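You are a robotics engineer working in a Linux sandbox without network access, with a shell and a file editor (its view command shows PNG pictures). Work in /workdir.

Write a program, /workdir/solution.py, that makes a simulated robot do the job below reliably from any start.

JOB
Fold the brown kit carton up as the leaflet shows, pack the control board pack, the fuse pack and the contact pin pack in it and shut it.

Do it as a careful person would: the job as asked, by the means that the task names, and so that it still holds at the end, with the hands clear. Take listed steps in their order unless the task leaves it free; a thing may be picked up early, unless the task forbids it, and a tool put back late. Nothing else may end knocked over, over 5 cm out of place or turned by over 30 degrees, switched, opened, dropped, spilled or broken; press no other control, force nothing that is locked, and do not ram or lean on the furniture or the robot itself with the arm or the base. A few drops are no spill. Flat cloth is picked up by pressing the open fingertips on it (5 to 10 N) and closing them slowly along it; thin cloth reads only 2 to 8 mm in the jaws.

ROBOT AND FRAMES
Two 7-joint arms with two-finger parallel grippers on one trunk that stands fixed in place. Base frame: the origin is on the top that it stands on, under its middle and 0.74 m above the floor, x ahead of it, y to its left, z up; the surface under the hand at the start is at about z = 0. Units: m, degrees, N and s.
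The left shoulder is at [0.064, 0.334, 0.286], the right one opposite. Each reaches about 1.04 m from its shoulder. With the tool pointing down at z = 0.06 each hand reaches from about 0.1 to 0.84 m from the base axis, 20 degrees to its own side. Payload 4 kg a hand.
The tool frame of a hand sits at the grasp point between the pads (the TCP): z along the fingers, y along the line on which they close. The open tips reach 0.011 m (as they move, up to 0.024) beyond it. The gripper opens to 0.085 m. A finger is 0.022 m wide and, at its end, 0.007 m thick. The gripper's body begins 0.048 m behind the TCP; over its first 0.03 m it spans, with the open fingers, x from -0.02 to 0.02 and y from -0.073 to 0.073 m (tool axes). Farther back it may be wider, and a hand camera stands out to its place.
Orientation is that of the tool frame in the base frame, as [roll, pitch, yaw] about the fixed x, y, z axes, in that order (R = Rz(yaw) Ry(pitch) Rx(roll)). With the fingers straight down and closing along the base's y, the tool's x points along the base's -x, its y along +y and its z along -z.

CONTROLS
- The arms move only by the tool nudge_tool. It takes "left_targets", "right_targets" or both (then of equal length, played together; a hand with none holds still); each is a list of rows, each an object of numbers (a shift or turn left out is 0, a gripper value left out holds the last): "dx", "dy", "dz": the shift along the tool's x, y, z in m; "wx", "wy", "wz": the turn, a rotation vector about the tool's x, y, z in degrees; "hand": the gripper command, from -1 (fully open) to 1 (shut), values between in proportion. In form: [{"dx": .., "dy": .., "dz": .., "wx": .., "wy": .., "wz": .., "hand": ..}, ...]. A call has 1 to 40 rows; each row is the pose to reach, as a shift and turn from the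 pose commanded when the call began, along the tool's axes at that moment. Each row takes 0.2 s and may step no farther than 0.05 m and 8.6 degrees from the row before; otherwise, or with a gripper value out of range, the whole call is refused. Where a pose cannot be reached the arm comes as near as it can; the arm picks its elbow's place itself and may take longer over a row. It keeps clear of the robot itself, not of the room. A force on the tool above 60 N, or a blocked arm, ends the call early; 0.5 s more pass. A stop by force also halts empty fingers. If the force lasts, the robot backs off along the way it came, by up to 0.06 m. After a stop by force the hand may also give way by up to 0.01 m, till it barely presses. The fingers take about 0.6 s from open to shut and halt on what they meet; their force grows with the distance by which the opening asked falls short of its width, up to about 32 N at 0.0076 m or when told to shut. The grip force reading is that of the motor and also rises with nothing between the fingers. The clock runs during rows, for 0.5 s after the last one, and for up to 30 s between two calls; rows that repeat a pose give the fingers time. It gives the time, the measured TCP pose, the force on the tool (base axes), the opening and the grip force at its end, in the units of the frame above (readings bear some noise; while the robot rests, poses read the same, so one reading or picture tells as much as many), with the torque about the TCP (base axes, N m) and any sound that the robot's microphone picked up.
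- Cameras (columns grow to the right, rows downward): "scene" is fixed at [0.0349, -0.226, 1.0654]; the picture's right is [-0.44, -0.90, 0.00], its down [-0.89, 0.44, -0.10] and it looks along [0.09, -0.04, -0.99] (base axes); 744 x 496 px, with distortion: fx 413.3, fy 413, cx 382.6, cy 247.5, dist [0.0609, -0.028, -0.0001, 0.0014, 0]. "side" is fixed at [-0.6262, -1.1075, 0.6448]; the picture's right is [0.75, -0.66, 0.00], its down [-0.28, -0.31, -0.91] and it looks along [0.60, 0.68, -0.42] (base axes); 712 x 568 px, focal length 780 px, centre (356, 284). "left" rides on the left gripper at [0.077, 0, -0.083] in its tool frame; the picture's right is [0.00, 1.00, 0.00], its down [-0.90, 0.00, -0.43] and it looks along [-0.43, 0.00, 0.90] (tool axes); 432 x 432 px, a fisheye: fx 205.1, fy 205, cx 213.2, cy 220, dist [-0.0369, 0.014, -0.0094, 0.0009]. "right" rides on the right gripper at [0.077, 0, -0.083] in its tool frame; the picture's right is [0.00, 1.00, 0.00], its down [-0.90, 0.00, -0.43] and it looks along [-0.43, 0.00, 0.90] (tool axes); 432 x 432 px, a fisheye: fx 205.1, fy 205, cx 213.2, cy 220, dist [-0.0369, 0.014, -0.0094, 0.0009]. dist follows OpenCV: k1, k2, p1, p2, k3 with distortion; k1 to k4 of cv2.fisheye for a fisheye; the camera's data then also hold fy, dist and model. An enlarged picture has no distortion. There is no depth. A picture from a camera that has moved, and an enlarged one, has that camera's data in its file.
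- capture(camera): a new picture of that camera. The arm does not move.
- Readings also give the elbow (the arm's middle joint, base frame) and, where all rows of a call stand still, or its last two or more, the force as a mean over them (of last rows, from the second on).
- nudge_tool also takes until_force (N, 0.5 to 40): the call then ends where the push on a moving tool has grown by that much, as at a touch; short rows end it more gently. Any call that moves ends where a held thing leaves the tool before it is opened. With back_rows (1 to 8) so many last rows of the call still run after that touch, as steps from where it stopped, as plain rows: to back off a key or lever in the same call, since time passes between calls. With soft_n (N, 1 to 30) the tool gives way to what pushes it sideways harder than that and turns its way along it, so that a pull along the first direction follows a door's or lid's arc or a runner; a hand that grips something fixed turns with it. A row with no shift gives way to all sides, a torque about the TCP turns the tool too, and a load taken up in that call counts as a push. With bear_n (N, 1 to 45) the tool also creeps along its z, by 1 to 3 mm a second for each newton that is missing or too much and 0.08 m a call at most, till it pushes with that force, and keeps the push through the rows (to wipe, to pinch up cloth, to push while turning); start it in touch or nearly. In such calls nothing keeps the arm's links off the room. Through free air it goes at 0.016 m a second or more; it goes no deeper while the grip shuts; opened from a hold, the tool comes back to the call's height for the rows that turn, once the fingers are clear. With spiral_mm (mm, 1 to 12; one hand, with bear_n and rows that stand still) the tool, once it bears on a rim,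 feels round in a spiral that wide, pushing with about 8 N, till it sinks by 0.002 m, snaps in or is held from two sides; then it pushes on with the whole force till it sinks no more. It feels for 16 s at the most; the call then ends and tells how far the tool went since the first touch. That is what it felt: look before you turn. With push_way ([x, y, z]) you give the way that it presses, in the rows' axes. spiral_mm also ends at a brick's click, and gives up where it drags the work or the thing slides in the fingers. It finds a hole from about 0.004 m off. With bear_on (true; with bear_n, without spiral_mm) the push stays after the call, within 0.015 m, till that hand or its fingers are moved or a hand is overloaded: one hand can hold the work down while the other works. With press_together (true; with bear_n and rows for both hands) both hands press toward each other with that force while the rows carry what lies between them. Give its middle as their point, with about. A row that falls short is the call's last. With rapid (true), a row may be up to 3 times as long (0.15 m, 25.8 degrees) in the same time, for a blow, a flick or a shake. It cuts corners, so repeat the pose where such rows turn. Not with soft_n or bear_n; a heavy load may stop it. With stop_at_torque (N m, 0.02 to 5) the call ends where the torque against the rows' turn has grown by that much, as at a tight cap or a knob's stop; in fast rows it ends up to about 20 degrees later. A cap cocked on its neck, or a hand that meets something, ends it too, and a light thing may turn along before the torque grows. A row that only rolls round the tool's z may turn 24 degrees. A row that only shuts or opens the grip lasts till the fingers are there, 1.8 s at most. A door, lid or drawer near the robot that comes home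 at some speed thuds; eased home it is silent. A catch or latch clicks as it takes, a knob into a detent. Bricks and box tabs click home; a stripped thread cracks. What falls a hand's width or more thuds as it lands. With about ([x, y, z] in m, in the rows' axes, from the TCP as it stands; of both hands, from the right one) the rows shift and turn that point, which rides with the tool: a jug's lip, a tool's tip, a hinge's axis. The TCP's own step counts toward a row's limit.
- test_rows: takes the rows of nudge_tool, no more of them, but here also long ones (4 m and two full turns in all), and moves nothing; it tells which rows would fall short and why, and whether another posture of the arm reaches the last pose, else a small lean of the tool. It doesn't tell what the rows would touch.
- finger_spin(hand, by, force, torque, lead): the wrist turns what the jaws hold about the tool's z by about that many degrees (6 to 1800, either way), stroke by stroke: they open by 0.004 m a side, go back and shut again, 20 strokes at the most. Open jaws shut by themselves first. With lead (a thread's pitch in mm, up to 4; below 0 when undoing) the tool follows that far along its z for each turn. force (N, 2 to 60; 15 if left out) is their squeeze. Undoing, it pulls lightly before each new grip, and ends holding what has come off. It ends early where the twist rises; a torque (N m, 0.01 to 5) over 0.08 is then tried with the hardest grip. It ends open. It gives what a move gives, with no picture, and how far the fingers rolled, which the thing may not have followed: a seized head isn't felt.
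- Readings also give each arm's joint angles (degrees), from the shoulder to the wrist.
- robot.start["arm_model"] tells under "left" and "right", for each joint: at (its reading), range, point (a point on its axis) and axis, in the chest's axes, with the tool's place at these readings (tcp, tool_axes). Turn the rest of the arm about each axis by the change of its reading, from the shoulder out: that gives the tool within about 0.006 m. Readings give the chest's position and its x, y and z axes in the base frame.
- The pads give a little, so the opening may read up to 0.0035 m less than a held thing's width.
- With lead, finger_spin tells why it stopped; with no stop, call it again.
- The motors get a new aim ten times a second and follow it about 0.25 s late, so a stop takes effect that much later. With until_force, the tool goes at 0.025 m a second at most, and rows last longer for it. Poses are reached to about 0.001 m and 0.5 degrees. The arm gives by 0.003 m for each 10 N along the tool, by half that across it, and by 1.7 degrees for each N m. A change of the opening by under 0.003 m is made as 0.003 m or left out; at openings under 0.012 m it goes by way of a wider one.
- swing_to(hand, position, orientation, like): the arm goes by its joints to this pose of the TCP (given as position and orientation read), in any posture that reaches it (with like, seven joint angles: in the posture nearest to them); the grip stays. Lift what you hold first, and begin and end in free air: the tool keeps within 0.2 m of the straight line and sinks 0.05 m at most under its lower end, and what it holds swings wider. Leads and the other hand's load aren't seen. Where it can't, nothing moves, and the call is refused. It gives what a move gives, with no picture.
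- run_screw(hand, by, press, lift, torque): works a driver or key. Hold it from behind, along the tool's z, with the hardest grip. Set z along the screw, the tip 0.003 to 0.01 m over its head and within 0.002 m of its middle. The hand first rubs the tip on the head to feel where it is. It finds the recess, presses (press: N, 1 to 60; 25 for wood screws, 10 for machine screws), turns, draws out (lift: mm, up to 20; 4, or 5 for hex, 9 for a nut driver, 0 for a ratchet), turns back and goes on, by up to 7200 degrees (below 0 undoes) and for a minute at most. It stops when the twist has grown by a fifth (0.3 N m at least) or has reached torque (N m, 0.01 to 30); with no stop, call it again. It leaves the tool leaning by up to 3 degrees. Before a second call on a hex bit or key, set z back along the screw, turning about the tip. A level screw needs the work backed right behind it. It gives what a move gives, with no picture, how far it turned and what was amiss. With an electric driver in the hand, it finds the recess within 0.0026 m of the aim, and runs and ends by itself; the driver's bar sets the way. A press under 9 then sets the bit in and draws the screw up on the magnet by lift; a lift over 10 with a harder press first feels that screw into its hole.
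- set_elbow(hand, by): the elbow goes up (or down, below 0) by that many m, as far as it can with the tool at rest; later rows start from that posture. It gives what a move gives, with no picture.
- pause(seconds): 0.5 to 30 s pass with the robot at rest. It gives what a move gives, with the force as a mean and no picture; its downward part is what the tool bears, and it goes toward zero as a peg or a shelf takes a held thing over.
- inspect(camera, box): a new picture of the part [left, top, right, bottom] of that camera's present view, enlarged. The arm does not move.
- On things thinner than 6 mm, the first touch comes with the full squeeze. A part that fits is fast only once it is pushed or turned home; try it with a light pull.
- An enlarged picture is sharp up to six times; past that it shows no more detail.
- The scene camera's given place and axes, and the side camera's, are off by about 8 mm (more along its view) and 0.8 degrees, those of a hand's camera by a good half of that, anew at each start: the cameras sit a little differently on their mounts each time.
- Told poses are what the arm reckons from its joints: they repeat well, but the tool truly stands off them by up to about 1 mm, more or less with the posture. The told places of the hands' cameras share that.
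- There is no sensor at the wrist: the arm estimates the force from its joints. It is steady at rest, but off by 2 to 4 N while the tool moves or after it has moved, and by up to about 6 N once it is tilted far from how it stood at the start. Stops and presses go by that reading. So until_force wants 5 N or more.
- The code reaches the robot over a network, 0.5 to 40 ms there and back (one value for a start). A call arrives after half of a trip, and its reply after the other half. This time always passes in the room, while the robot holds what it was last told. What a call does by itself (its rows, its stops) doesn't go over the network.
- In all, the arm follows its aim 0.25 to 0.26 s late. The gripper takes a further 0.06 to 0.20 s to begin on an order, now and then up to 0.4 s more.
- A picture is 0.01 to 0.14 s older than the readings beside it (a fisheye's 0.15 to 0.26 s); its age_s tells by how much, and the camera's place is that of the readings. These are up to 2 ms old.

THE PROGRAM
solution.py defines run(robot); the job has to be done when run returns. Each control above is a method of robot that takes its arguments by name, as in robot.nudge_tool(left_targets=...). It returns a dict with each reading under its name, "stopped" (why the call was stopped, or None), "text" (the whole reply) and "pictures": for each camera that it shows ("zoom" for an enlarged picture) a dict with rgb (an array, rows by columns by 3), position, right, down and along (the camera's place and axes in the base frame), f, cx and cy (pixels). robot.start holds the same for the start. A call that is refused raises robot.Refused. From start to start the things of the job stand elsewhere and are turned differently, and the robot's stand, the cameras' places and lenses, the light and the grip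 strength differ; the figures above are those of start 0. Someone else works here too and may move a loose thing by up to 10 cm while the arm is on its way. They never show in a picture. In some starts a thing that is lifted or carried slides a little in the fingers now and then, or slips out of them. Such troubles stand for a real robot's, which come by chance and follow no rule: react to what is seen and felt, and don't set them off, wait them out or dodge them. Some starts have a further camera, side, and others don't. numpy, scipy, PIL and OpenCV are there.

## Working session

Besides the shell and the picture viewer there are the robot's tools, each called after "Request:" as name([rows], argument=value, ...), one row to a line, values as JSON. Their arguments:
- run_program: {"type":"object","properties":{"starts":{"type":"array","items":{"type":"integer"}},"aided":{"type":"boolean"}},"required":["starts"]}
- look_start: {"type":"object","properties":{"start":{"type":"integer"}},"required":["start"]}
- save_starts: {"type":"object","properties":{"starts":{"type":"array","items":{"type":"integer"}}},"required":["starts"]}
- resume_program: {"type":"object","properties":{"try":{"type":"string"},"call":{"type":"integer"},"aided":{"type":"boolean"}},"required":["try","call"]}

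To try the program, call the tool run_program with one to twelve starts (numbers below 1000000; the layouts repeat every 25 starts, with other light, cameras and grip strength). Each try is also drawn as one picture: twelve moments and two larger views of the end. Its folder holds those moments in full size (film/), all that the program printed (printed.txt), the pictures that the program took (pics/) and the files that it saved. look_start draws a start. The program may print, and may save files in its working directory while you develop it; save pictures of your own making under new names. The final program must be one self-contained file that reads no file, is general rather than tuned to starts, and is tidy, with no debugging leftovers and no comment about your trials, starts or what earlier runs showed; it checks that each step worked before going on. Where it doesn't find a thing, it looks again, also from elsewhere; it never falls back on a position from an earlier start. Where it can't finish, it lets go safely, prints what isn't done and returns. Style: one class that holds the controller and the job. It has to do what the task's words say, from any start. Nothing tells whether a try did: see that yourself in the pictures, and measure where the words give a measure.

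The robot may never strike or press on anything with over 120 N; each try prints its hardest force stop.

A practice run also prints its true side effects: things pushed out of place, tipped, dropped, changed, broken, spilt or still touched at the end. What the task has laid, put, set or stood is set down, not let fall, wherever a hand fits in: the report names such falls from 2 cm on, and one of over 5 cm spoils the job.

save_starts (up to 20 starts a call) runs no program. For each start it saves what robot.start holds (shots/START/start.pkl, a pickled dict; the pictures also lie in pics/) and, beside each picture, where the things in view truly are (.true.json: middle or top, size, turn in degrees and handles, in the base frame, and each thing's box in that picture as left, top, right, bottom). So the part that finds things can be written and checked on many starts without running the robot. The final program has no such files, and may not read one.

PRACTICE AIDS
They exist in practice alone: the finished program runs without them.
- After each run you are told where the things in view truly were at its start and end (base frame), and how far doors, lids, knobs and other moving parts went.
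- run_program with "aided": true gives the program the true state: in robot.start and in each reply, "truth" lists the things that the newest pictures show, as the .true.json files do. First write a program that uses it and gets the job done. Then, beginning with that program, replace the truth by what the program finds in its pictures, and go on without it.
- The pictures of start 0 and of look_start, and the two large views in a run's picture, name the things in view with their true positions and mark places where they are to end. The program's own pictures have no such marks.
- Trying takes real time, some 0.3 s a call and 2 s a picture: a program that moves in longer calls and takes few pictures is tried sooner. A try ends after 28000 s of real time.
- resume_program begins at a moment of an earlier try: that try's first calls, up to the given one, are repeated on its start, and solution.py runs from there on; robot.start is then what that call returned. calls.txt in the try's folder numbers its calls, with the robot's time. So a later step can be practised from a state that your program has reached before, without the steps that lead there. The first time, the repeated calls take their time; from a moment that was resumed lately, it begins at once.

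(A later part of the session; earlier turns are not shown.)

```bash
cd /workdir/dev; sed -n 1,420p p3_job.py
```

```text
    # ------------------------------------------------------------------ the carton's frame

    def at(self, u, v, height=CARD / 2):
        return apply(self.carton, (u, v, height - CARD / 2))

    @property
    def across(self):
        return self.carton[:3, 0]

    @property
    def lengthwise(self):
        return self.carton[:3, 1]

    def crease(self, name, offset=0.0):
        """A point of a panel's crease, the way outward and the way up from it when unfolded."""
        panel = PANELS[name]
        pose = self.carton @ panel_pose(panel.parent, self.angles)
        return apply(pose, panel.crease + offset * np.abs(np.cross(panel.way, UP))), pose[:3, :3] @ panel.way, pose[:3, 2]

    def closings(self):
        return self.across, -self.across, self.lengthwise, -self.lengthwise

    def slanted(self, axes, degrees):
        """These tool axes with the wrist leaning across the carton, to its far side."""
        return turn(np.cross(UP, self.across), degrees) @ axes

    # ------------------------------------------------------------------ pinning the carton down

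    def pins(self, *spots):
        """Shut fingertips bear on the flat card at one of these spots (u, v, cost), if the table is under it."""
        moves, spots = [], [spot for spot in spots if self.inland[cells(self.at(*spot[:2]))] > 0.02]
        leans = [np.zeros(3)] + [size * turn(UP, bearing) @ self.across for size in (16, 30) for bearing in range(0, 360, 45)]
        for closing, lean in product(self.closings(), leans):
            axes = tool_axes(closing, lean)
            for (u, v, cost), hand in product(spots, HANDS):
                down = tip_at(self.at(u, v, CARD) - tip_corner(axes, -UP), axes)
                moves.append(Move(hand, [moved(down, 0.085 * UP), down], cost + (np.linalg.norm(lean) / 45) ** 2, (u, v, 0.014)))
        return moves

    def rim_pins(self, places):
        """The fingertips, leaning outward, bear on the outer edge of the rim and leave the opening free."""
        moves, out = [], -self.lengthwise
        for u, hand, closing, lean, slant in product(places, HANDS, self.closings()[:2], (28, 36), (0, 14, 26)):
            axes = self.slanted(tool_axes(closing, lean * out), slant)
            down = self.corner_at(self.at(u, -0.072, 0.0555 + FINGER_THICK * abs(axes[2, 1])), axes)
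            moves.append(Move(hand, [moved(down, 0.05 * UP), down], (slant / 25) ** 2 - lean / 50, (u, -0.078, 0.008)))
        return moves

    def corner_at(self, point, axes):
        """Shut fingertips that lean out over the front wall, with the middle of their upper edge at this point."""
        edge = max((FINGER_WIDTH / 2 * axes[:, 0], FINGER_THICK * axes[:, 1]), key=lambda half: abs(unit(half) @ self.lengthwise))
        return tip_at(point - edge * np.sign(edge @ self.lengthwise), axes)

    def pin(self, move):
        """Feels for the card, then bears on it by aiming so much below it."""
        hand, down, depth = move.hand, self.corrected(move.steps[-1]), move.tag[2]
        self.play({hand: [moved(down, 0.016 * UP)]}, 0.025)
        self.pinning = (hand, move.tag)
        met = self.play({hand: [moved(down, -0.006 * UP)]}, 0.005, until_force=32)
        early = self.lag(hand)[2] - 0.006
        if not (met and abs(early) < 0.0045 and self.play({hand: [moved(down, (early - depth) * UP)]}, 0.005)
                and self.lag(hand)[2] > depth / 2):
            self.unpin()
            raise Stuck("a fingertip did not come down on the card")

    def unpin(self):
        if self.pinning:
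            hand, self.pinning = self.pinning[0], None
            self.rise(hand)

    def rise(self, hand, height=0.09):
        now = self.aim[hand]
        self.play({hand: [moved(now, max(0.015, height - tip_of(now)[2]) * UP)]}, 0.025)

    def pair(self, fold, without=()):
        """The best way for both arms to make a fold: (cost, the working arm's plan, the pinning arm's plan).

        There is no plan for the pinning arm if it can stay as it is.
        """
        best = (np.inf, None, None)
        for work in fold.works(fold.name) if self.mount_gap(apply(self.carton, self.swept(fold))) > 0 else ():
            self.update_obstacles((*without, *work.moving))
            plans = [plan for plan in self.plans(work.moves) if plan.cost < best[0] - 0.5]
            self.update_obstacles(without)
            if plans and self.pinning and any(self.pinning[1] == pin.tag for pin in work.pins):
                holder = self.balls_now(self.pinning[0])
                cost, plan = self.best_beside(plans, OTHER[self.pinning[0]], [holder], best[0])
                if plan and self.clearance(holder, 0.005, work.by_rim) > 0:
                    best = (cost, plan, None)
            if plans and best[0] > plans[0].cost + 1:
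                hands = {OTHER[plan.move.hand] for plan in plans}
                fresh = self.best_pair(plans, self.plans([pin for pin in work.pins if pin.hand in hands], 0.005, work.by_rim))
                best = fresh if fresh[0] < best[0] - 0.5 else best
        self.update_obstacles()
        return best

    def stage(self, plan, pin):
        """Pins the carton and brings the other hand to the start of its move. Tells whether all is ready for it."""
        self.planned = self.carton
        if pin:
            self.unpin()
            self.take_up(pin, plan)
            self.track()
            if apart(self.carton, self.planned) > 0.015:
                return False
            self.pin(pin.move)
        elif not self.travel(plan.move.hand, plan.joints[0], plan.move.steps[0].width):
            return False
        self.track()
        return bool(self.pinning) and apart(self.carton, self.planned) < 0.015

    def corrected(self, step):
        """A planned step, moved along with what the carton has moved since."""
        return Step(self.carton @ np.linalg.inv(self.planned) @ step.pose, step.width)

    def perform(self, hand, strokes, shift=0.0):
        for stroke in strokes:
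            self.do(hand, Stroke(*stroke), shift)

    def do(self, hand, stroke, shift=0.0):
        if not self.play({hand: [moved(self.corrected(step), shift) for step in stroke.steps]}, stroke.pace):
            raise Stuck("a hand was stopped on its way")
        if stroke.hold:
            self.note(self.robot.pause(seconds=stroke.hold))

    # ------------------------------------------------------------------ folding a panel that lies flat

    def nose_at(self, point, out, axes):
        """The shut fingertips with their lower front edge at this point, facing against `out`."""
        corner = tip_corner(axes, -out - UP)
        return tip_at(point - corner - UP * (tip_corner(axes, -UP)[2] - corner[2]), axes)

    def lift_grips(self, out):
        """Ways to hold the shut fingers against a cut edge, with what each costs."""
        along = np.cross(out, UP)
        for sign, lean in product((1, -1), (4, 14, 24)):
            yield tool_axes(sign * along, -lean * out), lean / 40
            yield tool_axes(sign * out, -lean * out), lean / 40 + 3
            for slant in (-10, 10):
                yield tool_axes(sign * out, slant * along - lean * out), lean / 40 + 4

    def lift_strokes(self, crease, out, length, axes, gap=0.009):
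        """The fingertips bear on a panel's cut edge and lift it a little by friction; then they bear on it anew."""
        def nose(radius, degrees):
            return self.nose_at(crease + turn(np.cross(out, UP), degrees) @ (radius * out - 0.002 * UP), out, axes)

        down, touch = nose(length + gap, 0), nose(length - 0.008, 0)
        short = [nose(length - 0.009, a) for a in np.linspace(5, 31, 6)]
        return [([moved(down, 0.09 * UP), moved(down, 0.012 * UP)], 0.025), ([down, touch], 0.005), (short, 0.006, 3),
                ([moved(short[-1], 0.024 * out), moved(down, 0.008 * UP), down, nose(length - 0.005, 0)], 0.008)]

    def lift(self, name, move):
        """Plays a move that begins with lift strokes. A flat panel's edge is found by feel, and must come along."""
        hand, (approach, touch, short, again, *rest) = move.hand, move.tag
        out = self.carton[:3, :3] @ PANELS[name].way
        self.perform(hand, [approach])
        if self.angles.get(name, 0) > 12:
            return self.perform(hand, [(again.steps[2:], again.pace), *rest])
        self.perform(hand, [(touch.steps[:1], 0.005)], -0.0025 * UP)
        ground = self.lag(hand)[2] - 0.003 if self.lag(hand)[2] > 0.001 else 0.0
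        for wanted, height in ((0.0055, 0), (0.006, 0.0013), (0.0065, -0.0005), (0.005, 0.002), (0.0075, 0.0005)):
            shift = (ground + height) * UP
            self.perform(hand, [touch], shift)
            for _ in range(3):
                missing = wanted - self.lag(hand) @ out
                if abs(missing) < 0.001:
                    break
                shift = shift - 1.2 * missing * out
                self.perform(hand, [(touch.steps[-1:], 0.005)], shift)
            self.perform(hand, [short], shift)
            if self.lag(hand) @ out > 0.0025:
                return self.perform(hand, [again, *rest], shift)
            self.perform(hand, [(again.steps[:2], 0.02)], shift)
        self.rise(hand)
        raise Stuck("the edge of a panel does not come up")

    def flat_work(self, name, length, angle, offset, spots):
        """Shut fingers carry a panel past upright and hold it there, so that it springs back to where it is wanted."""
        moves = []
        crease, out, up = self.crease(name, offset)
        points = [crease + turn(np.cross(out, up), a) @ ((length - 0.009) * out - CARD / 2 * up)
                  for a in np.linspace(6, angle, int(angle / 6))]
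        for axes, cost in self.lift_grips(out):
            arc = [self.nose_at(point, out, axes) for point in points]
            back = arc[:int(len(arc) * 0.45):-2]
            strokes = self.lift_strokes(crease, out, length, axes) + [(arc, 0.008, 6), (back + [moved(back[-1], 0.06 * UP)], 0.02)]
            moves += [move_of(hand, strokes, 5 * abs(offset) + cost) for hand in HANDS]
        return Work(moves, self.pins(*spots), [other for other in PANELS if name in (other, PANELS[other].parent)])

    def side_works(self, name):
        sign = PANELS[name].way[0]
        return (self.flat_work(name, 0.048, 162, v, [(-sign * 0.02, v, 0), (-sign * 0.06, v, 0)]) for v in (0, -0.045, 0.045))

    def wing_works(self, name):
        u = -PANELS[name].way[0] * 0.05
        return [self.flat_work(name, 0.040, 155, 0, [(u, 0.21, 0), (u, 0.18, 1), (u, 0.24, 1)])]

    def flap_works(self, name):
        return (self.flat_work(name, 0.0394, 102, u, [(u, 0.05, 0), (u, 0.15, 0), (u, 0, 0.3)]) for u in (0, -0.04, 0.04))

    # ------------------------------------------------------------------ the ears

    def ear_works(self, name):
        """Shut fingers sweep an ear round its upright crease, well past square, with their knuckles above the walls."""
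        moves = []
        crease, out, up = self.crease(name)
        inward, side = unit(up * (1, 1, 0)), self.crease(PANELS[name].parent)[0]
        hinge = side + out * (out @ (crease - side)) - 0.0012 * inward
        leans = [np.zeros(3), 12 * inward, 12 * out, 22 * inward, 14 * (inward + out)]
        for closing, lean in product(self.closings(), leans):
            if abs(closing @ inward) > 0.7 and lean @ inward < 10:      # the fingers' backs would push the side wall over
                continue
            axes = tool_axes(closing, lean)
            knuckle = 0.02 * abs(axes[2, 1]) + 0.012 * abs(axes[2, 0]) + 0.041 * (1 + axes[2, 2])

            def against(degrees, height):
                fold = turn(np.cross(out, inward), degrees)
                push, height = fold @ inward, height + knuckle
                overhang = max(0.0, push @ axes[:, 2] / axes[2, 2]) * (0.046 - height)
                return tip_at(hinge + height * UP + 0.042 * fold @ out - (CARD / 2 + overhang) * push - tip_corner(axes, push) * (1, 1, 0), axes)

            arc = [against(*pair) for pair in np.linspace((-56, 0.02), (145, 0.012), 21)]
            back = [against(*pair) for pair in np.linspace((130, 0.011), (70, 0.006), 5)]
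            strokes = [([moved(arc[0], 0.08 * UP), arc[0]], 0.025), (arc, 0.015, 5), (back + [moved(back[-1], 0.08 * UP)], 0.02)]
            moves += [move_of(hand, strokes, (np.linalg.norm(lean) / 16) ** 2) for hand in HANDS]
        return [Work(moves, self.pins(*((u, v, 0) for u in (-0.03, 0.03) for v in (-0.045, 0.045)), (0, 0.1, 0.2), (0, -0.1, 0.2)))]

    # ------------------------------------------------------------------ the front wall

    def front_pins(self):
        """A pin on the floor keeps the blank from buckling up."""
        return self.pins((0, 0, 0), (0, 0.045, 0.2), (0, 0.09, 1.5), (0, 0.15, 2))

    def inner_wall(self, wall, roll):
        """With the front wall and the roll at these angles: the inner wall's outer face at its crease,
        the way along it and the way out of it."""
        rim = np.interp(roll, (0, 20, 110, 180), (0, 10, 20, 65))
        pose = self.carton @ panel_pose("inner", {"front": wall, "rim": rim, "inner": roll - rim})
        return apply(pose, PANELS["inner"].crease - CARD / 2 * UP), -pose[:3, 1], -pose[:3, 2]

    def bend_works(self, _):
        """Shut fingers bend the inner wall's own crease. They bear toward it all the way, which spares the rim's."""
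        moves, out = [], -self.lengthwise
        for hand, (axes, cost) in product(HANDS, self.lift_grips(out)):
            arc = []
            for roll in np.linspace(14, 120, 21):
                crease, along, normal = self.inner_wall(0, roll)
                below = np.interp(roll, (45, 100, 135), (0.008, 0.014, 0.018))
                arc.append(self.nose_at(crease + 0.04 * along + below * (axes[:, 2] if normal @ axes[:, 2] > 0 else -along), out, axes))
            back = arc[-2:8:-2]
            moves.append(move_of(hand, self.lift_strokes(self.at(0, -0.128), out, 0.0482, axes)
                                 + [(arc, 0.008, 2), (back + [moved(back[-1], 0.01 * out + 0.05 * UP)], 0.015)], cost))
        return [Work(moves, self.front_pins(), FRONT)]

    def pinch_works(self, _):
        """One open finger stands the inner wall up. Then the hand grips it, presses its crease on the table and bends it on."""
        moves, out, crease = [], -self.lengthwise, self.at(0, -0.131)
        for hand, sign, slant in product(HANDS, (1, -1), (0, -12, 12)):
            axes = tool_axes(sign * out, slant * self.across)

            def behind(degrees):
                return tip_at(crease + turn(np.cross(out, UP), degrees) @ (0.046 * out) - 0.028 * out - 0.011 * UP, axes, 0.06)

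            def gripping(degrees, reach, width=0.0):
                fold = turn(np.cross(out, UP), degrees - 90)
                return tip_at(crease + fold @ (reach * UP), fold @ axes, width)

            start = moved(behind(24), 0.008 * out)
            moves.append(move_of(hand, [
                ([moved(start, 0.07 * UP), start], 0.025), ([behind(a) for a in np.linspace(24, 84, 9)], 0.008),
                ([gripping(90, 0.028, 0.012)], 0.007), ([gripping(90, 0.028)], 0.01), ([gripping(90, 0.021), gripping(117, 0.014)], 0.003),
                ([gripping(117, 0.004)], 0.0006, 1), ([gripping(98, 0.02), gripping(80, 0.022)], 0.005), ([gripping(80, 0.022, 0.04)], 0.01),
                ([gripping(80, 0.09, 0.04)], 0.02)], (slant / 12) ** 2))
        return [Work(moves, self.front_pins(), FRONT)]

    def front_works(self, _):
        """Shut fingers lift the front wall by the corner that the bent inner wall makes, and stand it up against the ears."""
        moves = []
        crease, out, up = self.crease("front")
        points = [crease + turn(np.cross(out, up), a) @ (np.interp(a, (30, 80), (0.047, 0.038)) * out - CARD / 2 * up)
                  for a in np.linspace(6, 90, 15)]
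        for hand, (axes, cost) in product(HANDS, self.lift_grips(out)):
            arc = [self.nose_at(point, out, axes) for point in points]
            back = arc[:5:-2]
            moves.append(move_of(hand, self.lift_strokes(crease, out, 0.056, axes, 0.045) + [
                (arc, 0.008, 5), (back + [moved(back[-1], 0.02 * out), moved(back[-1], 0.02 * out + 0.07 * UP)], 0.02)], cost))
        return [Work(moves, self.front_pins(), FRONT)]

    def roll_works(self, _):
        """The shut fingertips bear on the inner wall close to its crease, draw the front wall upright by it and roll it
        over the ears. Then their knuckle bears on the rim while they push the wall home, so that its tabs enter the slots."""
        moves, out = [], -self.lengthwise
        rest = np.clip(self.angles["rim"] + self.angles["inner"], 70, 105)
        rising = np.linspace((min(self.angles["front"], 55) - 12, rest - 8, 0.012), (90, rest + 27, 0.014), 8)
        path = [*rising[:-1], *np.linspace(rising[-1], (90, 135, 0.028), 5)[:-1], *np.linspace((90, 135, 0.028), (90, 172, 0.036), 6)]
        for hand, sign, slant in product(HANDS, (1, -1), (0, -10, 10)):
            def leaning(degrees):
                return turn(np.cross(out, UP), degrees) @ tool_axes(sign * out, slant * self.across)

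            def tips(*places):
                return [tip_at(self.at(0, v, height), leaning(lean)) for lean, v, height in places]

            arc, axes = [], leaning(4)
            for wall, roll, reach in path:
                crease, along, normal = self.inner_wall(wall, roll)
                back = 0.004 * (normal + axes[:, 2]) + 0.0075 * np.clip(normal @ axes[:, 1] / 0.4, -1, 1) * axes[:, 1]
                arc.append(tip_at(crease + reach * along + back, axes))
            moves.append(move_of(hand, [
                ([moved(arc[0], 0.05 * UP), arc[0]], 0.025), (arc[:8], 0.006), (arc[8:], 0.005),
                (tips((4, -0.060, 0.015), (4, -0.065, 0.014), (4, -0.065, 0.001), (8, -0.068, 0.001), (8, -0.068, -0.004)), 0.003),
                (tips((8, -0.068, 0), (14, -0.074, 0)), 0.002), (tips((14, -0.074, -0.01)), 0.003),
                (tips((8, -0.062, 0.008), (8, -0.05, 0.022), (4, -0.05, 0.062), (0, -0.069, 0.062)), 0.02),
                (tips((0, -0.069, 0.035)), 0.005), (tips((0, -0.069, 0.1)), 0.02)], (slant / 12) ** 2))
        return [Work(moves, self.front_pins(), FRONT)]

    def roll(self, _, move):
        """The rim gives slowly, so the knuckle bears on it longer and harder until the tabs click."""
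        hand, (*rolling, slide, press, clear, seat, away) = move.hand, move.tag
        self.sounds.clear()
        self.perform(hand, rolling)
        for farther, deeper in product((0, 0.003), (0, 0.002, 0.004, 0.006)):
            if not self.sounds and (not deeper or np.linalg.norm(self.state[hand + "_force"]) < 49):
                self.perform(hand, [slide] * (not deeper) + [(press.steps, press.pace, 2)], -farther * self.lengthwise - deeper * UP)
        if self.sounds:
            return self.perform(hand, [clear, seat, away])
        self.perform(hand, [clear, away])
        raise Stuck("the tabs of the front wall do not click into their slots")

    # ------------------------------------------------------------------ the back wall and the lid

    def lid_works(self, _):
        """A hand pinches a wing and swings back wall and lid up in one piece, leaning away from the flap as it goes."""
        moves, out, path = [], self.lengthwise, np.linspace((self.angles["back"], self.angles["lid"]), (94, 0), 16)
        flaps = [apply(self.carton @ panel_pose("flap", {**self.angles, "back": back, "lid": lid}), SURFACES["flap"]) for back, lid in path]
        for side, hand, sign, first, last in product((1, -1), HANDS, (1, -1), (20, 0, -20), (-48, -60)):
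            def holding(back, lid, width=0.0):
                axes = tool_axes(sign * self.across, np.interp(back, (0, 95), (first, last)) * out)
                pose = self.carton @ panel_pose("lid", {"back": back, "lid": lid})
                return tip_at(apply(pose, (side * 0.086, 0.182, 0.026)) + 0.012 * axes[:, 2], axes, width)

            down, arc, free = holding(*path[0], 0.03), [holding(*pair) for pair in path], holding(84, 0, 0.02)
            if min(hand_gap([step], flap) for step, flap in zip(arc[::3], flaps[::3])) > 0.007:
                moves.append(move_of(hand, [
                    ([moved(down, 0.07 * UP), down], 0.025), (arc[:1], 0.01), (arc[1:], 0.015, 5), ([holding(84, 0)], 0.02),
                    ([free], 0.01), ([moved(free, -0.05 * free.pose[:3, 2])], 0.025)], 1.5 - (first + 48) / 50 - (last + 48) / 40))
        return [Work(moves, self.pins(*((u, v, 0) for u in (-0.05, 0, 0.05) for v in (-0.04, -0.015))), LID),
                Work(moves, self.rim_pins((0, -0.045, 0.045)), LID, True)]

    def shut_work(self, u):
        """One open finger carries the lid over, drawing it forward, which keeps the back wall up.
        Then the hand slides back till its other finger stands behind the back wall, and presses the lid home."""
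        moves, out, now = [], self.lengthwise, (self.angles["back"], self.angles["lid"])

        def on_lid(back, lid, reach):
            pose = self.carton @ panel_pose("lid", {"back": back, "lid": lid})
            return apply(pose, PANELS["lid"].crease + (u, reach, -CARD / 2)), pose[:3, 2]

        for hand, sign, slant in product(HANDS, (1, -1), (0, 13, 24)):
            def leaning(degrees):
                return self.slanted(tool_axes(sign * out, degrees * out), slant)

            def pressing(lid, reach, lean, back=90):
                point, push = on_lid(back, lid, reach)
                return tip_at(point - open_tip(leaning(lean), -out, push), leaning(lean), WIDE)

            def caging(lid, lean, gap=0.0):
                step, along = pressing(lid, 0.08, lean), on_lid(90, lid, 1)[0] - on_lid(90, lid, 0)[0]
                rear = tip_of(step) + WIDE / 2 * sign * step.pose[:3, 1] - self.at(0, 0.0785 + gap)
                return moved(step, -along * (rear @ out) / (along @ out))

            axes = leaning(19)
            if sum(now) < 75:
                over = [tip_at(on_lid(back, lid, 0.1446)[0] + below * axes[:, 2] + (WIDE / 2 + 0.0115) * sign * axes[:, 1], axes, WIDE)
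                        for back, lid, below in np.linspace((now[0] - 10, now[1], 0.034), (84, 8, 0.026), 7)]
                over = [moved(step, max(0.0, 0.024 - tip_of(step)[2]) * UP) for step in over]
                over += [pressing(lid, 0.115, 19) for lid in (15, 25, 35, 45, 53, 60, 65)]
            else:
                back, lid = np.minimum(now, (85, 50))
                places = [*np.linspace((lid, 0.006, 19, back - 8), (lid, 0.012, 19, 90), 4), *np.linspace((lid, 0.03, 19, 90), (65, 0.115, 19, 90), 7)]
                over = [pressing(*place) for place in places]
            start = moved(over[0], 0.02 * out)
            moves.append(move_of(hand, [
                ([moved(start, 0.06 * UP), start], 0.025), (over, 0.012),
                ([caging(65, 19, 0.009), caging(65, 31, 0.009), caging(64, 31)], 0.006),
                ([caging(68, 29), caging(73, 27), caging(78, 24)], 0.004), ([moved(caging(83, 22), -0.003 * out)], 0.003),
                ([moved(step, -0.005 * out) for step in (caging(87, 19), caging(91.5, 17))], 0.004, 4),
                ([moved(caging(86, 17), height * UP) for height in (0, 0.08)], 0.008)], (slant / 20) ** 2 + 8 * abs(u)))
        return Work(moves, self.rim_pins((u,)), LID, True)

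    def shut_works(self, _):
        return (self.shut_work(u) for u in (0.03, 0, 0.045))

    def tuck_steps(self, u, pinning, farther):
        """The pinning hand leaves the rim, folds the flap in with the edge of its fingertips, goes down with it
        and draws back. It goes a little farther than the flap, since both hands give."""
        lean = np.degrees(np.arctan2(pinning[:, 2] @ self.lengthwise, -pinning[2, 2]))
        axes = turn(np.cross(UP, self.lengthwise), lean - 13) @ pinning

        def on_flap(lid, flap, reach, beyond):
            pose = self.carton @ panel_pose("flap", {"back": 90, "lid": lid, "flap": flap})
            return self.corner_at(apply(pose, PANELS["flap"].crease + (u, reach, -CARD / 2)) + beyond * self.lengthwise, axes)

        arc = [on_flap(*place) for place in np.linspace((64, self.angles["flap"] - 8, 0.033, 0), (64, 102, 0.025, farther), 10)]
        down = [on_flap(lid, 102, reach, farther) for lid, reach in ((68, 0.024), (73, 0.023), (78, 0.021))]
        return ([self.corner_at(self.at(u, -0.082, 0.058), pinning), self.corner_at(self.at(u, -0.108, 0.075), pinning)],
                [self.corner_at(self.at(u, -0.102, 0.118), axes), moved(arc[0], -0.008 * axes[:, 2])], arc, down,
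                [moved(down[-1], -0.02 * self.lengthwise + 0.004 * UP), moved(down[-1], -0.05 * self.lengthwise + 0.05 * UP)])

    def shut(self, _, move):
        """Once the carton is free, the finger behind it pushes it on a little, and so is sure to hold the back wall up.
        If the lid resists, it is let up again and the flap is folded in farther."""
        hand, (approach, over, cage, lower, enter, press, away) = move.hand, move.tag
        other, (u, _, _) = self.pinning
        self.perform(hand, [approach, over, cage])
        self.pinning, pinning = None, self.aim[other].pose[:3, :3]
        self.play({other: self.tuck_steps(u, pinning, 0)[0]}, 0.015)
        for farther in (0.005, 0.008, 0.011):
            self.carton = shifted(self.carton, *(-0.005 * self.lengthwise[:2]), 0)
            _, reach, fold, follow, back = self.tuck_steps(u, pinning, farther)
            self.perform(hand, [(cage.steps[-1:], 0.004)])
```

```bash
cd /workdir/dev; sed -n 420,790p p3_job.py
```

```text
            self.perform(hand, [(cage.steps[-1:], 0.004)])
            if (self.play({other: reach}, 0.015) and self.play({other: fold}, 0.004)
                    and self.play({hand: [self.corrected(step) for step in lower.steps], other: follow}, 0.004)
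                    and self.play({other: back}, 0.01) and self.lag(hand)[2] < 0.003):
                self.perform(hand, [enter])
                if self.lag(hand)[2] < 0.004:
                    return self.perform(hand, [press, away])
        raise Stuck("the flap does not go in behind the front wall")

    # ------------------------------------------------------------------ making room

    def drag_moves(self, goal):
        """The open fingertips bear on a flat panel and take the carton along to the goal.

        They can turn it only while it slides, so on a short way they rub it to and fro.
        """
        rubs = int((0.012 * abs(turn_between(self.carton, goal)) - np.linalg.norm((goal - self.carton)[:2, 3])) / 0.036 + 0.8)
        poses = poses_between(self.carton, goal, max(5, 2 * rubs + 1))
        if rubs > 0:
            poses = [shifted(pose, *(0.018 * np.sin(k * np.pi / 2) * pose[:2, 1]), 0) for k, pose in enumerate(poses)]
        spots = [(0, 0.03, self.across, 0.1), (0, -0.03, self.across, 0.2)]
        if self.angles["back"] < 5:
            spots += [(0, 0.1, self.across, 0), (0, 0.2, self.lengthwise, 0.3)]
            spots += [(u, 0.02, self.lengthwise, 0.3) for u in (-0.04, 0.04)]
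            spots += [(0, v, self.across, 0.3) for v in (0.17, 0.22) if self.angles["near wing"] < 5]
        moves, card = [], self.carton_points()
        for (u, v, way, cost), sign, lean in product(spots, (1, -1), (0, -14, 14, -28, 28)):
            axes = tool_axes(sign * way, lean * np.cross(way, UP))
            down = np.linalg.inv(self.carton) @ tip_at(self.at(u, v, CARD + FINGER_WIDTH / 2 * abs(axes[2, 0])), axes, WIDE).pose
            path = [Step(pose @ down, WIDE) for pose in poses]
            if (self.inland[cells([apply(step.pose, (0, y, 0)) for step in path for y in (-0.046, 0.046)])].min() > 0.005
                    and hand_gap([moved(path[0], height * UP) for height in (0, 0.025, 0.05)], card[card[:, 2] > 0.01]) > 0.006):
                moves += [Move(hand, [moved(path[0], 0.08 * UP), *path, moved(path[-1], 0.08 * UP)], cost + (lean / 25) ** 2, goal) for hand in HANDS]
        return moves

    def drag(self, goal):
        """One pull toward the goal, or as much of the way as a hand can follow. The card lags behind the fingers."""
        self.unpin()
        self.planned, parts = self.carton, [toward(self.carton, goal, share) for share in (1.15, 0.75, 0.4)]
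        self.update_obstacles(without=(*PANELS, *self.packed))
        plan = next((plans[0] for part in parts if (plans := self.plans(self.drag_moves(part), slack=0.005))), None)
        self.update_obstacles()
        if not plan:
            raise Stuck("no hand can draw the carton to where there is room")
        self.make_way(plan)
        self.take_up(plan)
        self.track()
        if apart(self.carton, self.planned) > 0.012:
            return
        hand, (_, *path, _) = plan.move.hand, plan.move.steps
        self.play({hand: [moved(path[0], 0.008 * UP)]}, 0.025)
        sink = 0.003
        for _ in range(3):
            self.play({hand: [moved(path[0], -sink * UP)]}, 0.004)
            missing = 0.003 - self.lag(hand)[2]
            if abs(missing) < 0.0008:
                break
            sink += missing
        self.play({hand: [moved(step, -sink * UP) for step in path]}, 0.008)
        self.play({hand: [tip_at(tip_of(path[-1]) + height * UP, path[-1].pose[:3, :3], width)
                          for height, width in ((0.008, WIDE), (0.012, 0.055), (0.08, 0.055))]}, 0.015)
        self.carton = toward(self.carton, plan.move.tag, 0.8)
        self.track()

    def swept(self, fold):
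        """Points of the carton, in its own frame, at several moments of a fold."""
        return np.concatenate([self.carton_points(np.eye(4), angles={
            **self.angles, **{name: (1 - k) * self.angles[name] + k * angle for name, angle in fold.after.items()}}) for k in (0, 0.4, 0.7, 1)])

    def mount_gap(self, points):
        """How far those of the points that are off the table keep from the robot's fixed parts."""
        points, mounts = points[(points[:, 2] > 0.02) & (points[:, 0] < 0.15)], self.mounts[self.mounts[:, 2] < 0.2]
        return (np.linalg.norm(points[:, None] - mounts[:, :3], axis=-1) - mounts[:, 3]).min(initial=1)

    def stations(self, fold):
        """The poses that leave room for the fold, and to which the carton can be slid without touching a thing
        that has to stay; and how unhandy each is."""
        side, shape, swept = np.sign(self.lengthwise[1]), self.carton_points(np.eye(4))[::2], self.swept(fold)
        things = np.concatenate([self.leaflet[self.leaflet[:, 2] < 0.05], self.clutter, [(9, 9, 9)]])
        things, mounts = cKDTree(things[:, :2]), self.mounts[self.mounts[:, 2] < 0.03]

        def room(pose):
            points = apply(pose, shape)
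            return min(things.query(points[:, :2], distance_upper_bound=0.03)[0].min(), self.mount_gap(points) + 0.01)

        def cost(pose):
            into_mounts = (mounts[:, 3] - np.linalg.norm(apply(pose, shape)[:, None, :2] - mounts[:, :2], axis=-1)).max()
            return (30 * abs(pose[0, 3] - 0.24) + 8 * abs(side * pose[1, 3] + 0.075) + 4 * abs(pose[1, 0])
                    + 20 * max(0.0, into_mounts) + 5 * apart(pose, self.carton) - 0.5 * (pose is self.carton))

        grid = [frame(turn(UP, yaw) @ np.diag([1, side, 1]), (x, side * y, CARD / 2))
                for x, y, yaw in product(np.arange(0.09, 0.29, 0.015), np.arange(-0.195, 0.17, 0.04), (0, -12, 12))]
        least = min(0.007, room(self.carton) - 0.002)
        poses = [pose for pose in grid if self.inland[cells(pose[:3, 3])] > 0.055 and room(pose) > 0.012
                 and self.mount_gap(apply(pose, swept)) > 0.008
                 and all(room(between) > least for between in poses_between(self.carton, pose, 6)[1:-1])]
        poses += [self.carton] * bool(self.mount_gap(apply(self.carton, swept)) > 0)
        return poses, np.array([cost(pose) for pose in poses])

    def station_for(self, fold):
        """The handiest pose in which the arms can make the fold, once the packs are out of the way."""
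        here, pinning, best = self.carton, self.pinning, (np.inf, None)
        poses, costs = self.stations(fold)
        places, self.pinning = np.reshape(poses, (-1, 4, 4))[:, :2, 3], None
        for tried in range(min(50, len(poses))):
            k = costs.argmin()
            self.carton, costs[k] = poses[k], np.inf
            costs += 1.5 * np.exp(-(((places - places[k]) / (0.02, 0.06)) ** 2).sum(1))
            best = min(best, (self.pair(fold, tuple(self.packs))[0], self.carton), key=lambda pair: pair[0])
            if best[0] < FAIR + tried / 6:
                break
        self.carton, self.pinning = here, pinning
        self.update_obstacles()
        if best[1] is None:
            raise Stuck("there is no place where both hands reach the carton")
        return best[1]

    def slide_to(self, goal):
        """Sets the packs that are in the way aside, and slides the carton to the goal."""
        for _ in range(5):
            swept = np.concatenate([self.carton_points(pose) for pose in poses_between(self.carton, goal, 8)])
            for name in list(self.packs):
                if cKDTree(swept[:, :2]).query(self.pack_points(name)[:, :2])[0].min() < 0.05:
                    self.set_aside(name, swept)
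            if apart(self.carton, goal) < 0.008:
                return
            self.drag(goal)

    def make_room(self, fold):
        """Brings the carton to where the arms can make the fold, unless it lies there. Gives the two arms' plans."""
        cost, plan, pin = self.pair(fold)
        for limit in (FAIR + 1, FAIR + 8, np.inf):
            if cost < limit:
                break
            self.slide_to(self.station_for(fold))
            cost, plan, pin = self.pair(fold)
        if plan is None:
            raise Stuck("the two hands cannot both reach the carton")
        return plan, pin

    # ------------------------------------------------------------------ the packs

    def grasp_moves(self, name, poses, grips, spare):
        """A hand comes down round a pack that lies at one of the poses (pose, cost).

        A grip is (hand, the pack's axis to close along, its sign, lean).
        """
        moves = []
        for (pose, cost), grip in product(poses, grips):
            hand, axis, sign, lean = grip
            closing = sign * pose[:3, axis]
            axes = tool_axes(closing, lean * np.cross(closing, UP))
            width = PACKS[name].size[axis]
            tip = pose[:3, 3] + (0.004 + FINGER_WIDTH / 2 * abs(axes[2, 0])) * UP + 0.004 * axes[:, 2] * (1, 1, 0)
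            down = Step(tip_at(tip, axes, width).pose, min(WIDE, width + spare))
            moves.append(Move(hand, [moved(down, 0.1 * UP), moved(down, 0.05 * UP), down], cost + (lean / 25) ** 2, (grip, pose)))
        return moves

    def take_moves(self, name, grips):
        return self.grasp_moves(name, [(self.packs[name], 0)], grips, 0.007 if self.in_carton(self.packs[name]) else 0.022)

    def put_plans(self, name, poses, grips):
        poses = [(shifted(pose, 0, 0, half), cost) for pose, cost in poses for half in (0, 180)]
        return self.plans(self.grasp_moves(name, poses, grips, 0.007), slack=0.012)

    def carry_plans(self, name, poses, axes):
        """The best way for one hand to take a pack up and to set it down at one of the poses; None if there is none."""
        self.update_obstacles(without=(name,))
        takes = self.plans(self.take_moves(name, product(HANDS, axes, (1, -1), (0, -16, 16, -32, 32, -44, 44))), slack=0.008)
        takes = {plan.move.tag[0]: plan for plan in takes[::-1]}
        pairs = [(takes[put.move.tag[0]], put) for put in self.put_plans(name, poses, list(takes))]
        self.update_obstacles()
        return min(pairs, default=None, key=lambda pair: pair[0].cost + pair[1].cost + 0.1 * abs(pair[0].joints[0, 6] - pair[1].joints[0, 6]))

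    def pick(self, name, take):
        """Takes a pack up. Tells whether it lay where it had been seen and is in the fingers."""
        grip, seen = take.move.tag
        hand, width = grip[0], PACKS[name].size[grip[1]]
        self.unpin()
        self.make_way(take)
        self.take_up(take)
        if not self.find_pack(name, self.look(hand)) or apart(self.packs[name], seen, 0.05) > 0.012:
            return False
        above, _, down = self.take_moves(name, [grip])[0].steps
        self.play({hand: [above, moved(down, 0.028 * UP)]}, 0.03)
        if self.play({hand: [down]}, 0.008, until_force=12):
            self.grip(hand, width - 0.009)
            if abs(self.measured(hand).width - width + 0.001) < 0.004:
                self.carrying = hand
                del self.packs[name]
                self.update_obstacles()
            else:
                self.grip(hand, down.width)
        self.play({hand: [Step(above.pose, self.aim[hand].width)]}, 0.02)
        return self.holds()

    def holds(self):
        """Tells whether a pack is still in the fingers."""
        if self.carrying and self.measured(self.carrying).width < self.aim[self.carrying].width + 0.003:
            self.carrying = None
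        return bool(self.carrying)

    def hover(self, put):
        """Carries the pack to above its place. Tells whether it is still held."""
        self.make_way(put)
        self.take_up(put._replace(move=put.move._replace(steps=[self.aim[put.move.hand]])))
        return self.holds()

    def set_down(self, hand, down, leeway=0.06):
        """Lowers the pack till it stands and lets it go, unless it meets something more than `leeway` too early."""
        shut = self.aim[hand].width
        self.play({hand: [Step(moved(down, 0.06 * UP).pose, shut)]}, 0.02)
        self.play({hand: [Step(moved(down, -0.002 * UP).pose, shut)]}, 0.005, until_force=10)
        if (self.measured(hand).pose - down.pose)[2, 3] < leeway:
            self.carrying = None
            self.grip(hand, down.width)
        self.rise(hand, 0.11)

    def set_aside(self, name, swept):
        """Carries a pack to a bare place near by, outside the area in which the carton is moved and worked on."""
        axes = [axis for axis in (0, 1) if PACKS[name].size[axis] < WIDE - 0.015]
        for _ in range(4):
            across, along = MAP[..., 0], MAP[..., 1] * np.sign(self.lengthwise[1])
            unused = ~((across > 0.03) & (across < 0.43) & (along > -0.38) & (along < 0.32))
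            unused[cells(np.concatenate([swept, *(self.pack_points(other) for other in self.packs if other != name)]))] = False
            room = np.minimum(np.minimum(self.open, self.inland) + 0.015, distance_in(unused))[::6, ::6]
            spots = MAP[::6, ::6][room > 0.065]
            to_arm = np.min([np.linalg.norm(spots[:, :2] - arm["points"][0, :2], axis=1) for arm in self.arms.values()], axis=0)
            costs = (2 * np.linalg.norm(spots - self.packs[name][:3, 3], axis=1) + 40 * np.clip(0.09 - room[room > 0.065], 0, None)
                     + 30 * np.clip(0.26 - to_arm, 0, None) + 20 * np.clip(np.abs(spots[:, 0] - 0.22) - 0.13, 0, None)
                     + 20 * np.clip(0.4 - np.abs(spots[:, 1]), 0, None) + 1.2 * (spots @ self.lengthwise > 0))
            batches = np.array_split(np.argsort(costs), 1 + len(costs) // 12)
            plans = next(filter(None, (self.carry_plans(name, [(on_table(*spots[k, :2], yaw), costs[k]) for k in batch for yaw in (0, 90)], axes)
                                       for batch in batches)), None)
            if not plans:
                raise Stuck(f"no hand can set the {name} aside")
            take, put = plans
            if self.pick(name, take) and self.hover(put):
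                self.set_down(put.move.hand, put.move.steps[-1])
                self.packs[name] = put.move.tag[1]
                if self.find_pack(name, self.look(put.move.hand)):
                    return self.update_obstacles()
            self.seek_pack(name)
        raise Stuck(f"the {name} cannot be set aside")

    def place_of(self, name):
        pack = PACKS[name]
        length = self.across if pack.across else self.lengthwise
        return frame(np.column_stack([length, np.cross(UP, length), UP]), self.at(*pack.place, CARD))

    def places_for(self, name):
        """A pack's place, and others close by that may leave the fingers more room; with what each costs."""
        return [(shifted(self.place_of(name), x, y, 0), 600 * abs(x + y)) for x, y in ((0, 0), (0.004, 0), (-0.004, 0), (0, 0.003), (0, -0.003))]

    def carry_in(self, name):
        """Carries a pack to its place in the carton. Tells whether it was set down and is seen there."""
        plans = self.carry_plans(name, self.places_for(name), [0 if PACKS[name].across else 1])
        if not plans:
            if apart(self.packs[name], self.place_of(name), 0.03) > 0.012:
                self.set_aside(name, self.carton_points())
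            return False
        (take, put), hand, self.planned = plans, plans[0].move.hand, self.carton
        if not self.pick(name, take):
            return False
        while put and self.hover(put):
            self.track()
            if apart(self.carton, self.planned) < 0.015:
                self.set_down(hand, self.corrected(put.move.steps[-1]), 0.014)
                if not self.holds():
                    self.packs[name] = self.place_of(name)
                    return self.find_pack(name, self.look(hand))
                break
            put, self.planned = next(iter(self.put_plans(name, self.places_for(name), [take.move.tag[0]])), None), self.carton
        if self.holds() and self.hover(take):
            self.set_down(hand, take.move.steps[-1])
        return False

    def pack(self, name):
        """Packs a pack, and sets it right if it has landed too far from its place."""
        if name not in self.packs:
            self.seek_pack(name)
        for allowed in (0.006, 0.006, 0.008, 0.01, 0.012, 0.012, 0.012):
            if not self.carry_in(name):
                self.seek_pack(name)
            if apart(self.packs[name], self.place_of(name), 0.03) < allowed:
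                self.packed[name] = np.linalg.inv(self.carton) @ self.packs.pop(name)
                return self.update_obstacles()
        raise Stuck(f"the {name} does not get to its place")

    # ------------------------------------------------------------------ the job

    def folds(self):
        """The folds in their order; the last one shuts the carton."""
        def plain(_, move):
            self.perform(move.hand, move.tag)

        sides = [Fold(f"{end} side", self.side_works, self.lift, {f"{end} side": 89, f"{end} front ear": -32, f"{end} back ear": -32}, 78)
                 for end in ("far", "near")]
        ears = [Fold(f"{end} {which} ear", self.ear_works, plain, {f"{end} {which} ear": 85}, 55)
                for end, which in product(("far", "near"), ("front", "back"))]
        return [*sides, *ears,
                Fold("inner", self.bend_works, self.lift, {"inner": 42, "rim": 6}, 24),
                Fold("inner", self.pinch_works, plain, {"inner": 63, "rim": 4}, 45),
                Fold("front", self.front_works, self.lift, {"front": 45}, 25),
                Fold("rim", self.roll_works, self.roll, {"front": 90, "rim": 85, "inner": 95, "far side": 89, "near side": 89,
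                                                         "far front ear": 90, "near front ear": 90}, 0),
                Fold("flap", self.flap_works, self.lift, {"flap": 50}, 30),
                *(Fold(f"{end} wing", self.wing_works, self.lift, {f"{end} wing": 88}, 76) for end in ("near", "far")),
                Fold("back", self.lid_works, plain, {"back": 37, "lid": -4}, 25),
                Fold("lid", self.shut_works, self.shut, {"lid": 91, "back": 88, "flap": 91}, 80)]

    def make(self, fold):
        """Makes a fold and looks at it; makes it again if it has not taken, or if the carton slid away under the hand."""
        trouble, may_slide = "the carton does not stay in its place", fold.name in (*FRONT, *LID[:2])
        for _ in range(6):
            plan, pin = self.make_room(fold)
            before, finished = self.angles, False
            try:
                if not self.stage(plan, pin):
                    self.unpin()
                    continue
                staged = self.carton
                fold.play(fold.name, plan.move)
                self.angles, finished, trouble = {**self.angles, **fold.after}, True, f"the {fold.name} does not stay folded"
            except Stuck as reason:
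                trouble = str(reason)
                if self.aim[plan.move.hand].width < plan.move.steps[0].width:
                    self.grip(plan.move.hand, 0.025)
                self.hands_off()
            self.track(folded=[name for name, angle in fold.after.items() if name in (fold.name, "lid") or abs(angle - before[name]) > 12])
            if finished and self.angles[fold.name] >= fold.least and self.angles["lid"] > -15:
                if may_slide or apart(self.carton, staged) < 0.008:
                    return
                may_slide = True
                self.unpin()
        raise Stuck(trouble)

    def hands_off(self):
        """Sets down what is carried, and takes both hands up off the work."""
        if self.holds():
            now = self.measured(self.carrying)
            self.set_down(self.carrying, moved(Step(now.pose, now.width + 0.012), (0.004 - tip_of(now)[2]) * UP), np.inf)
        rise = max(0.015, 0.1 - min(tip_of(self.aim[hand])[2] for hand in HANDS))
        if not self.play({hand: [moved(self.aim[hand], rise * UP)] for hand in HANDS}):
            for hand in HANDS:
                self.rise(hand)
        self.pinning = None

    def run(self):
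        *folds, shutting = self.folds()
        steps = [("finding the carton", self.survey), ("laying the blank out", lambda: self.slide_to(self.station_for(folds[0])))]
        steps += [(f"folding the {fold.name}", partial(self.make, fold)) for fold in folds]
        steps += [("making room to shut the carton", partial(self.make_room, shutting))]
        steps += [(f"packing the {name}", partial(self.pack, name)) for name in PACKS]
        steps += [("shutting the carton", partial(self.make, shutting))]
        try:
            while steps:
                steps[0][1]()
                steps.pop(0)
        except (Stuck, self.robot.Refused) as reason:
            print(f"Stopped, since {reason}. Not done: {', '.join(dict(steps))}.")
        self.hands_off()
```

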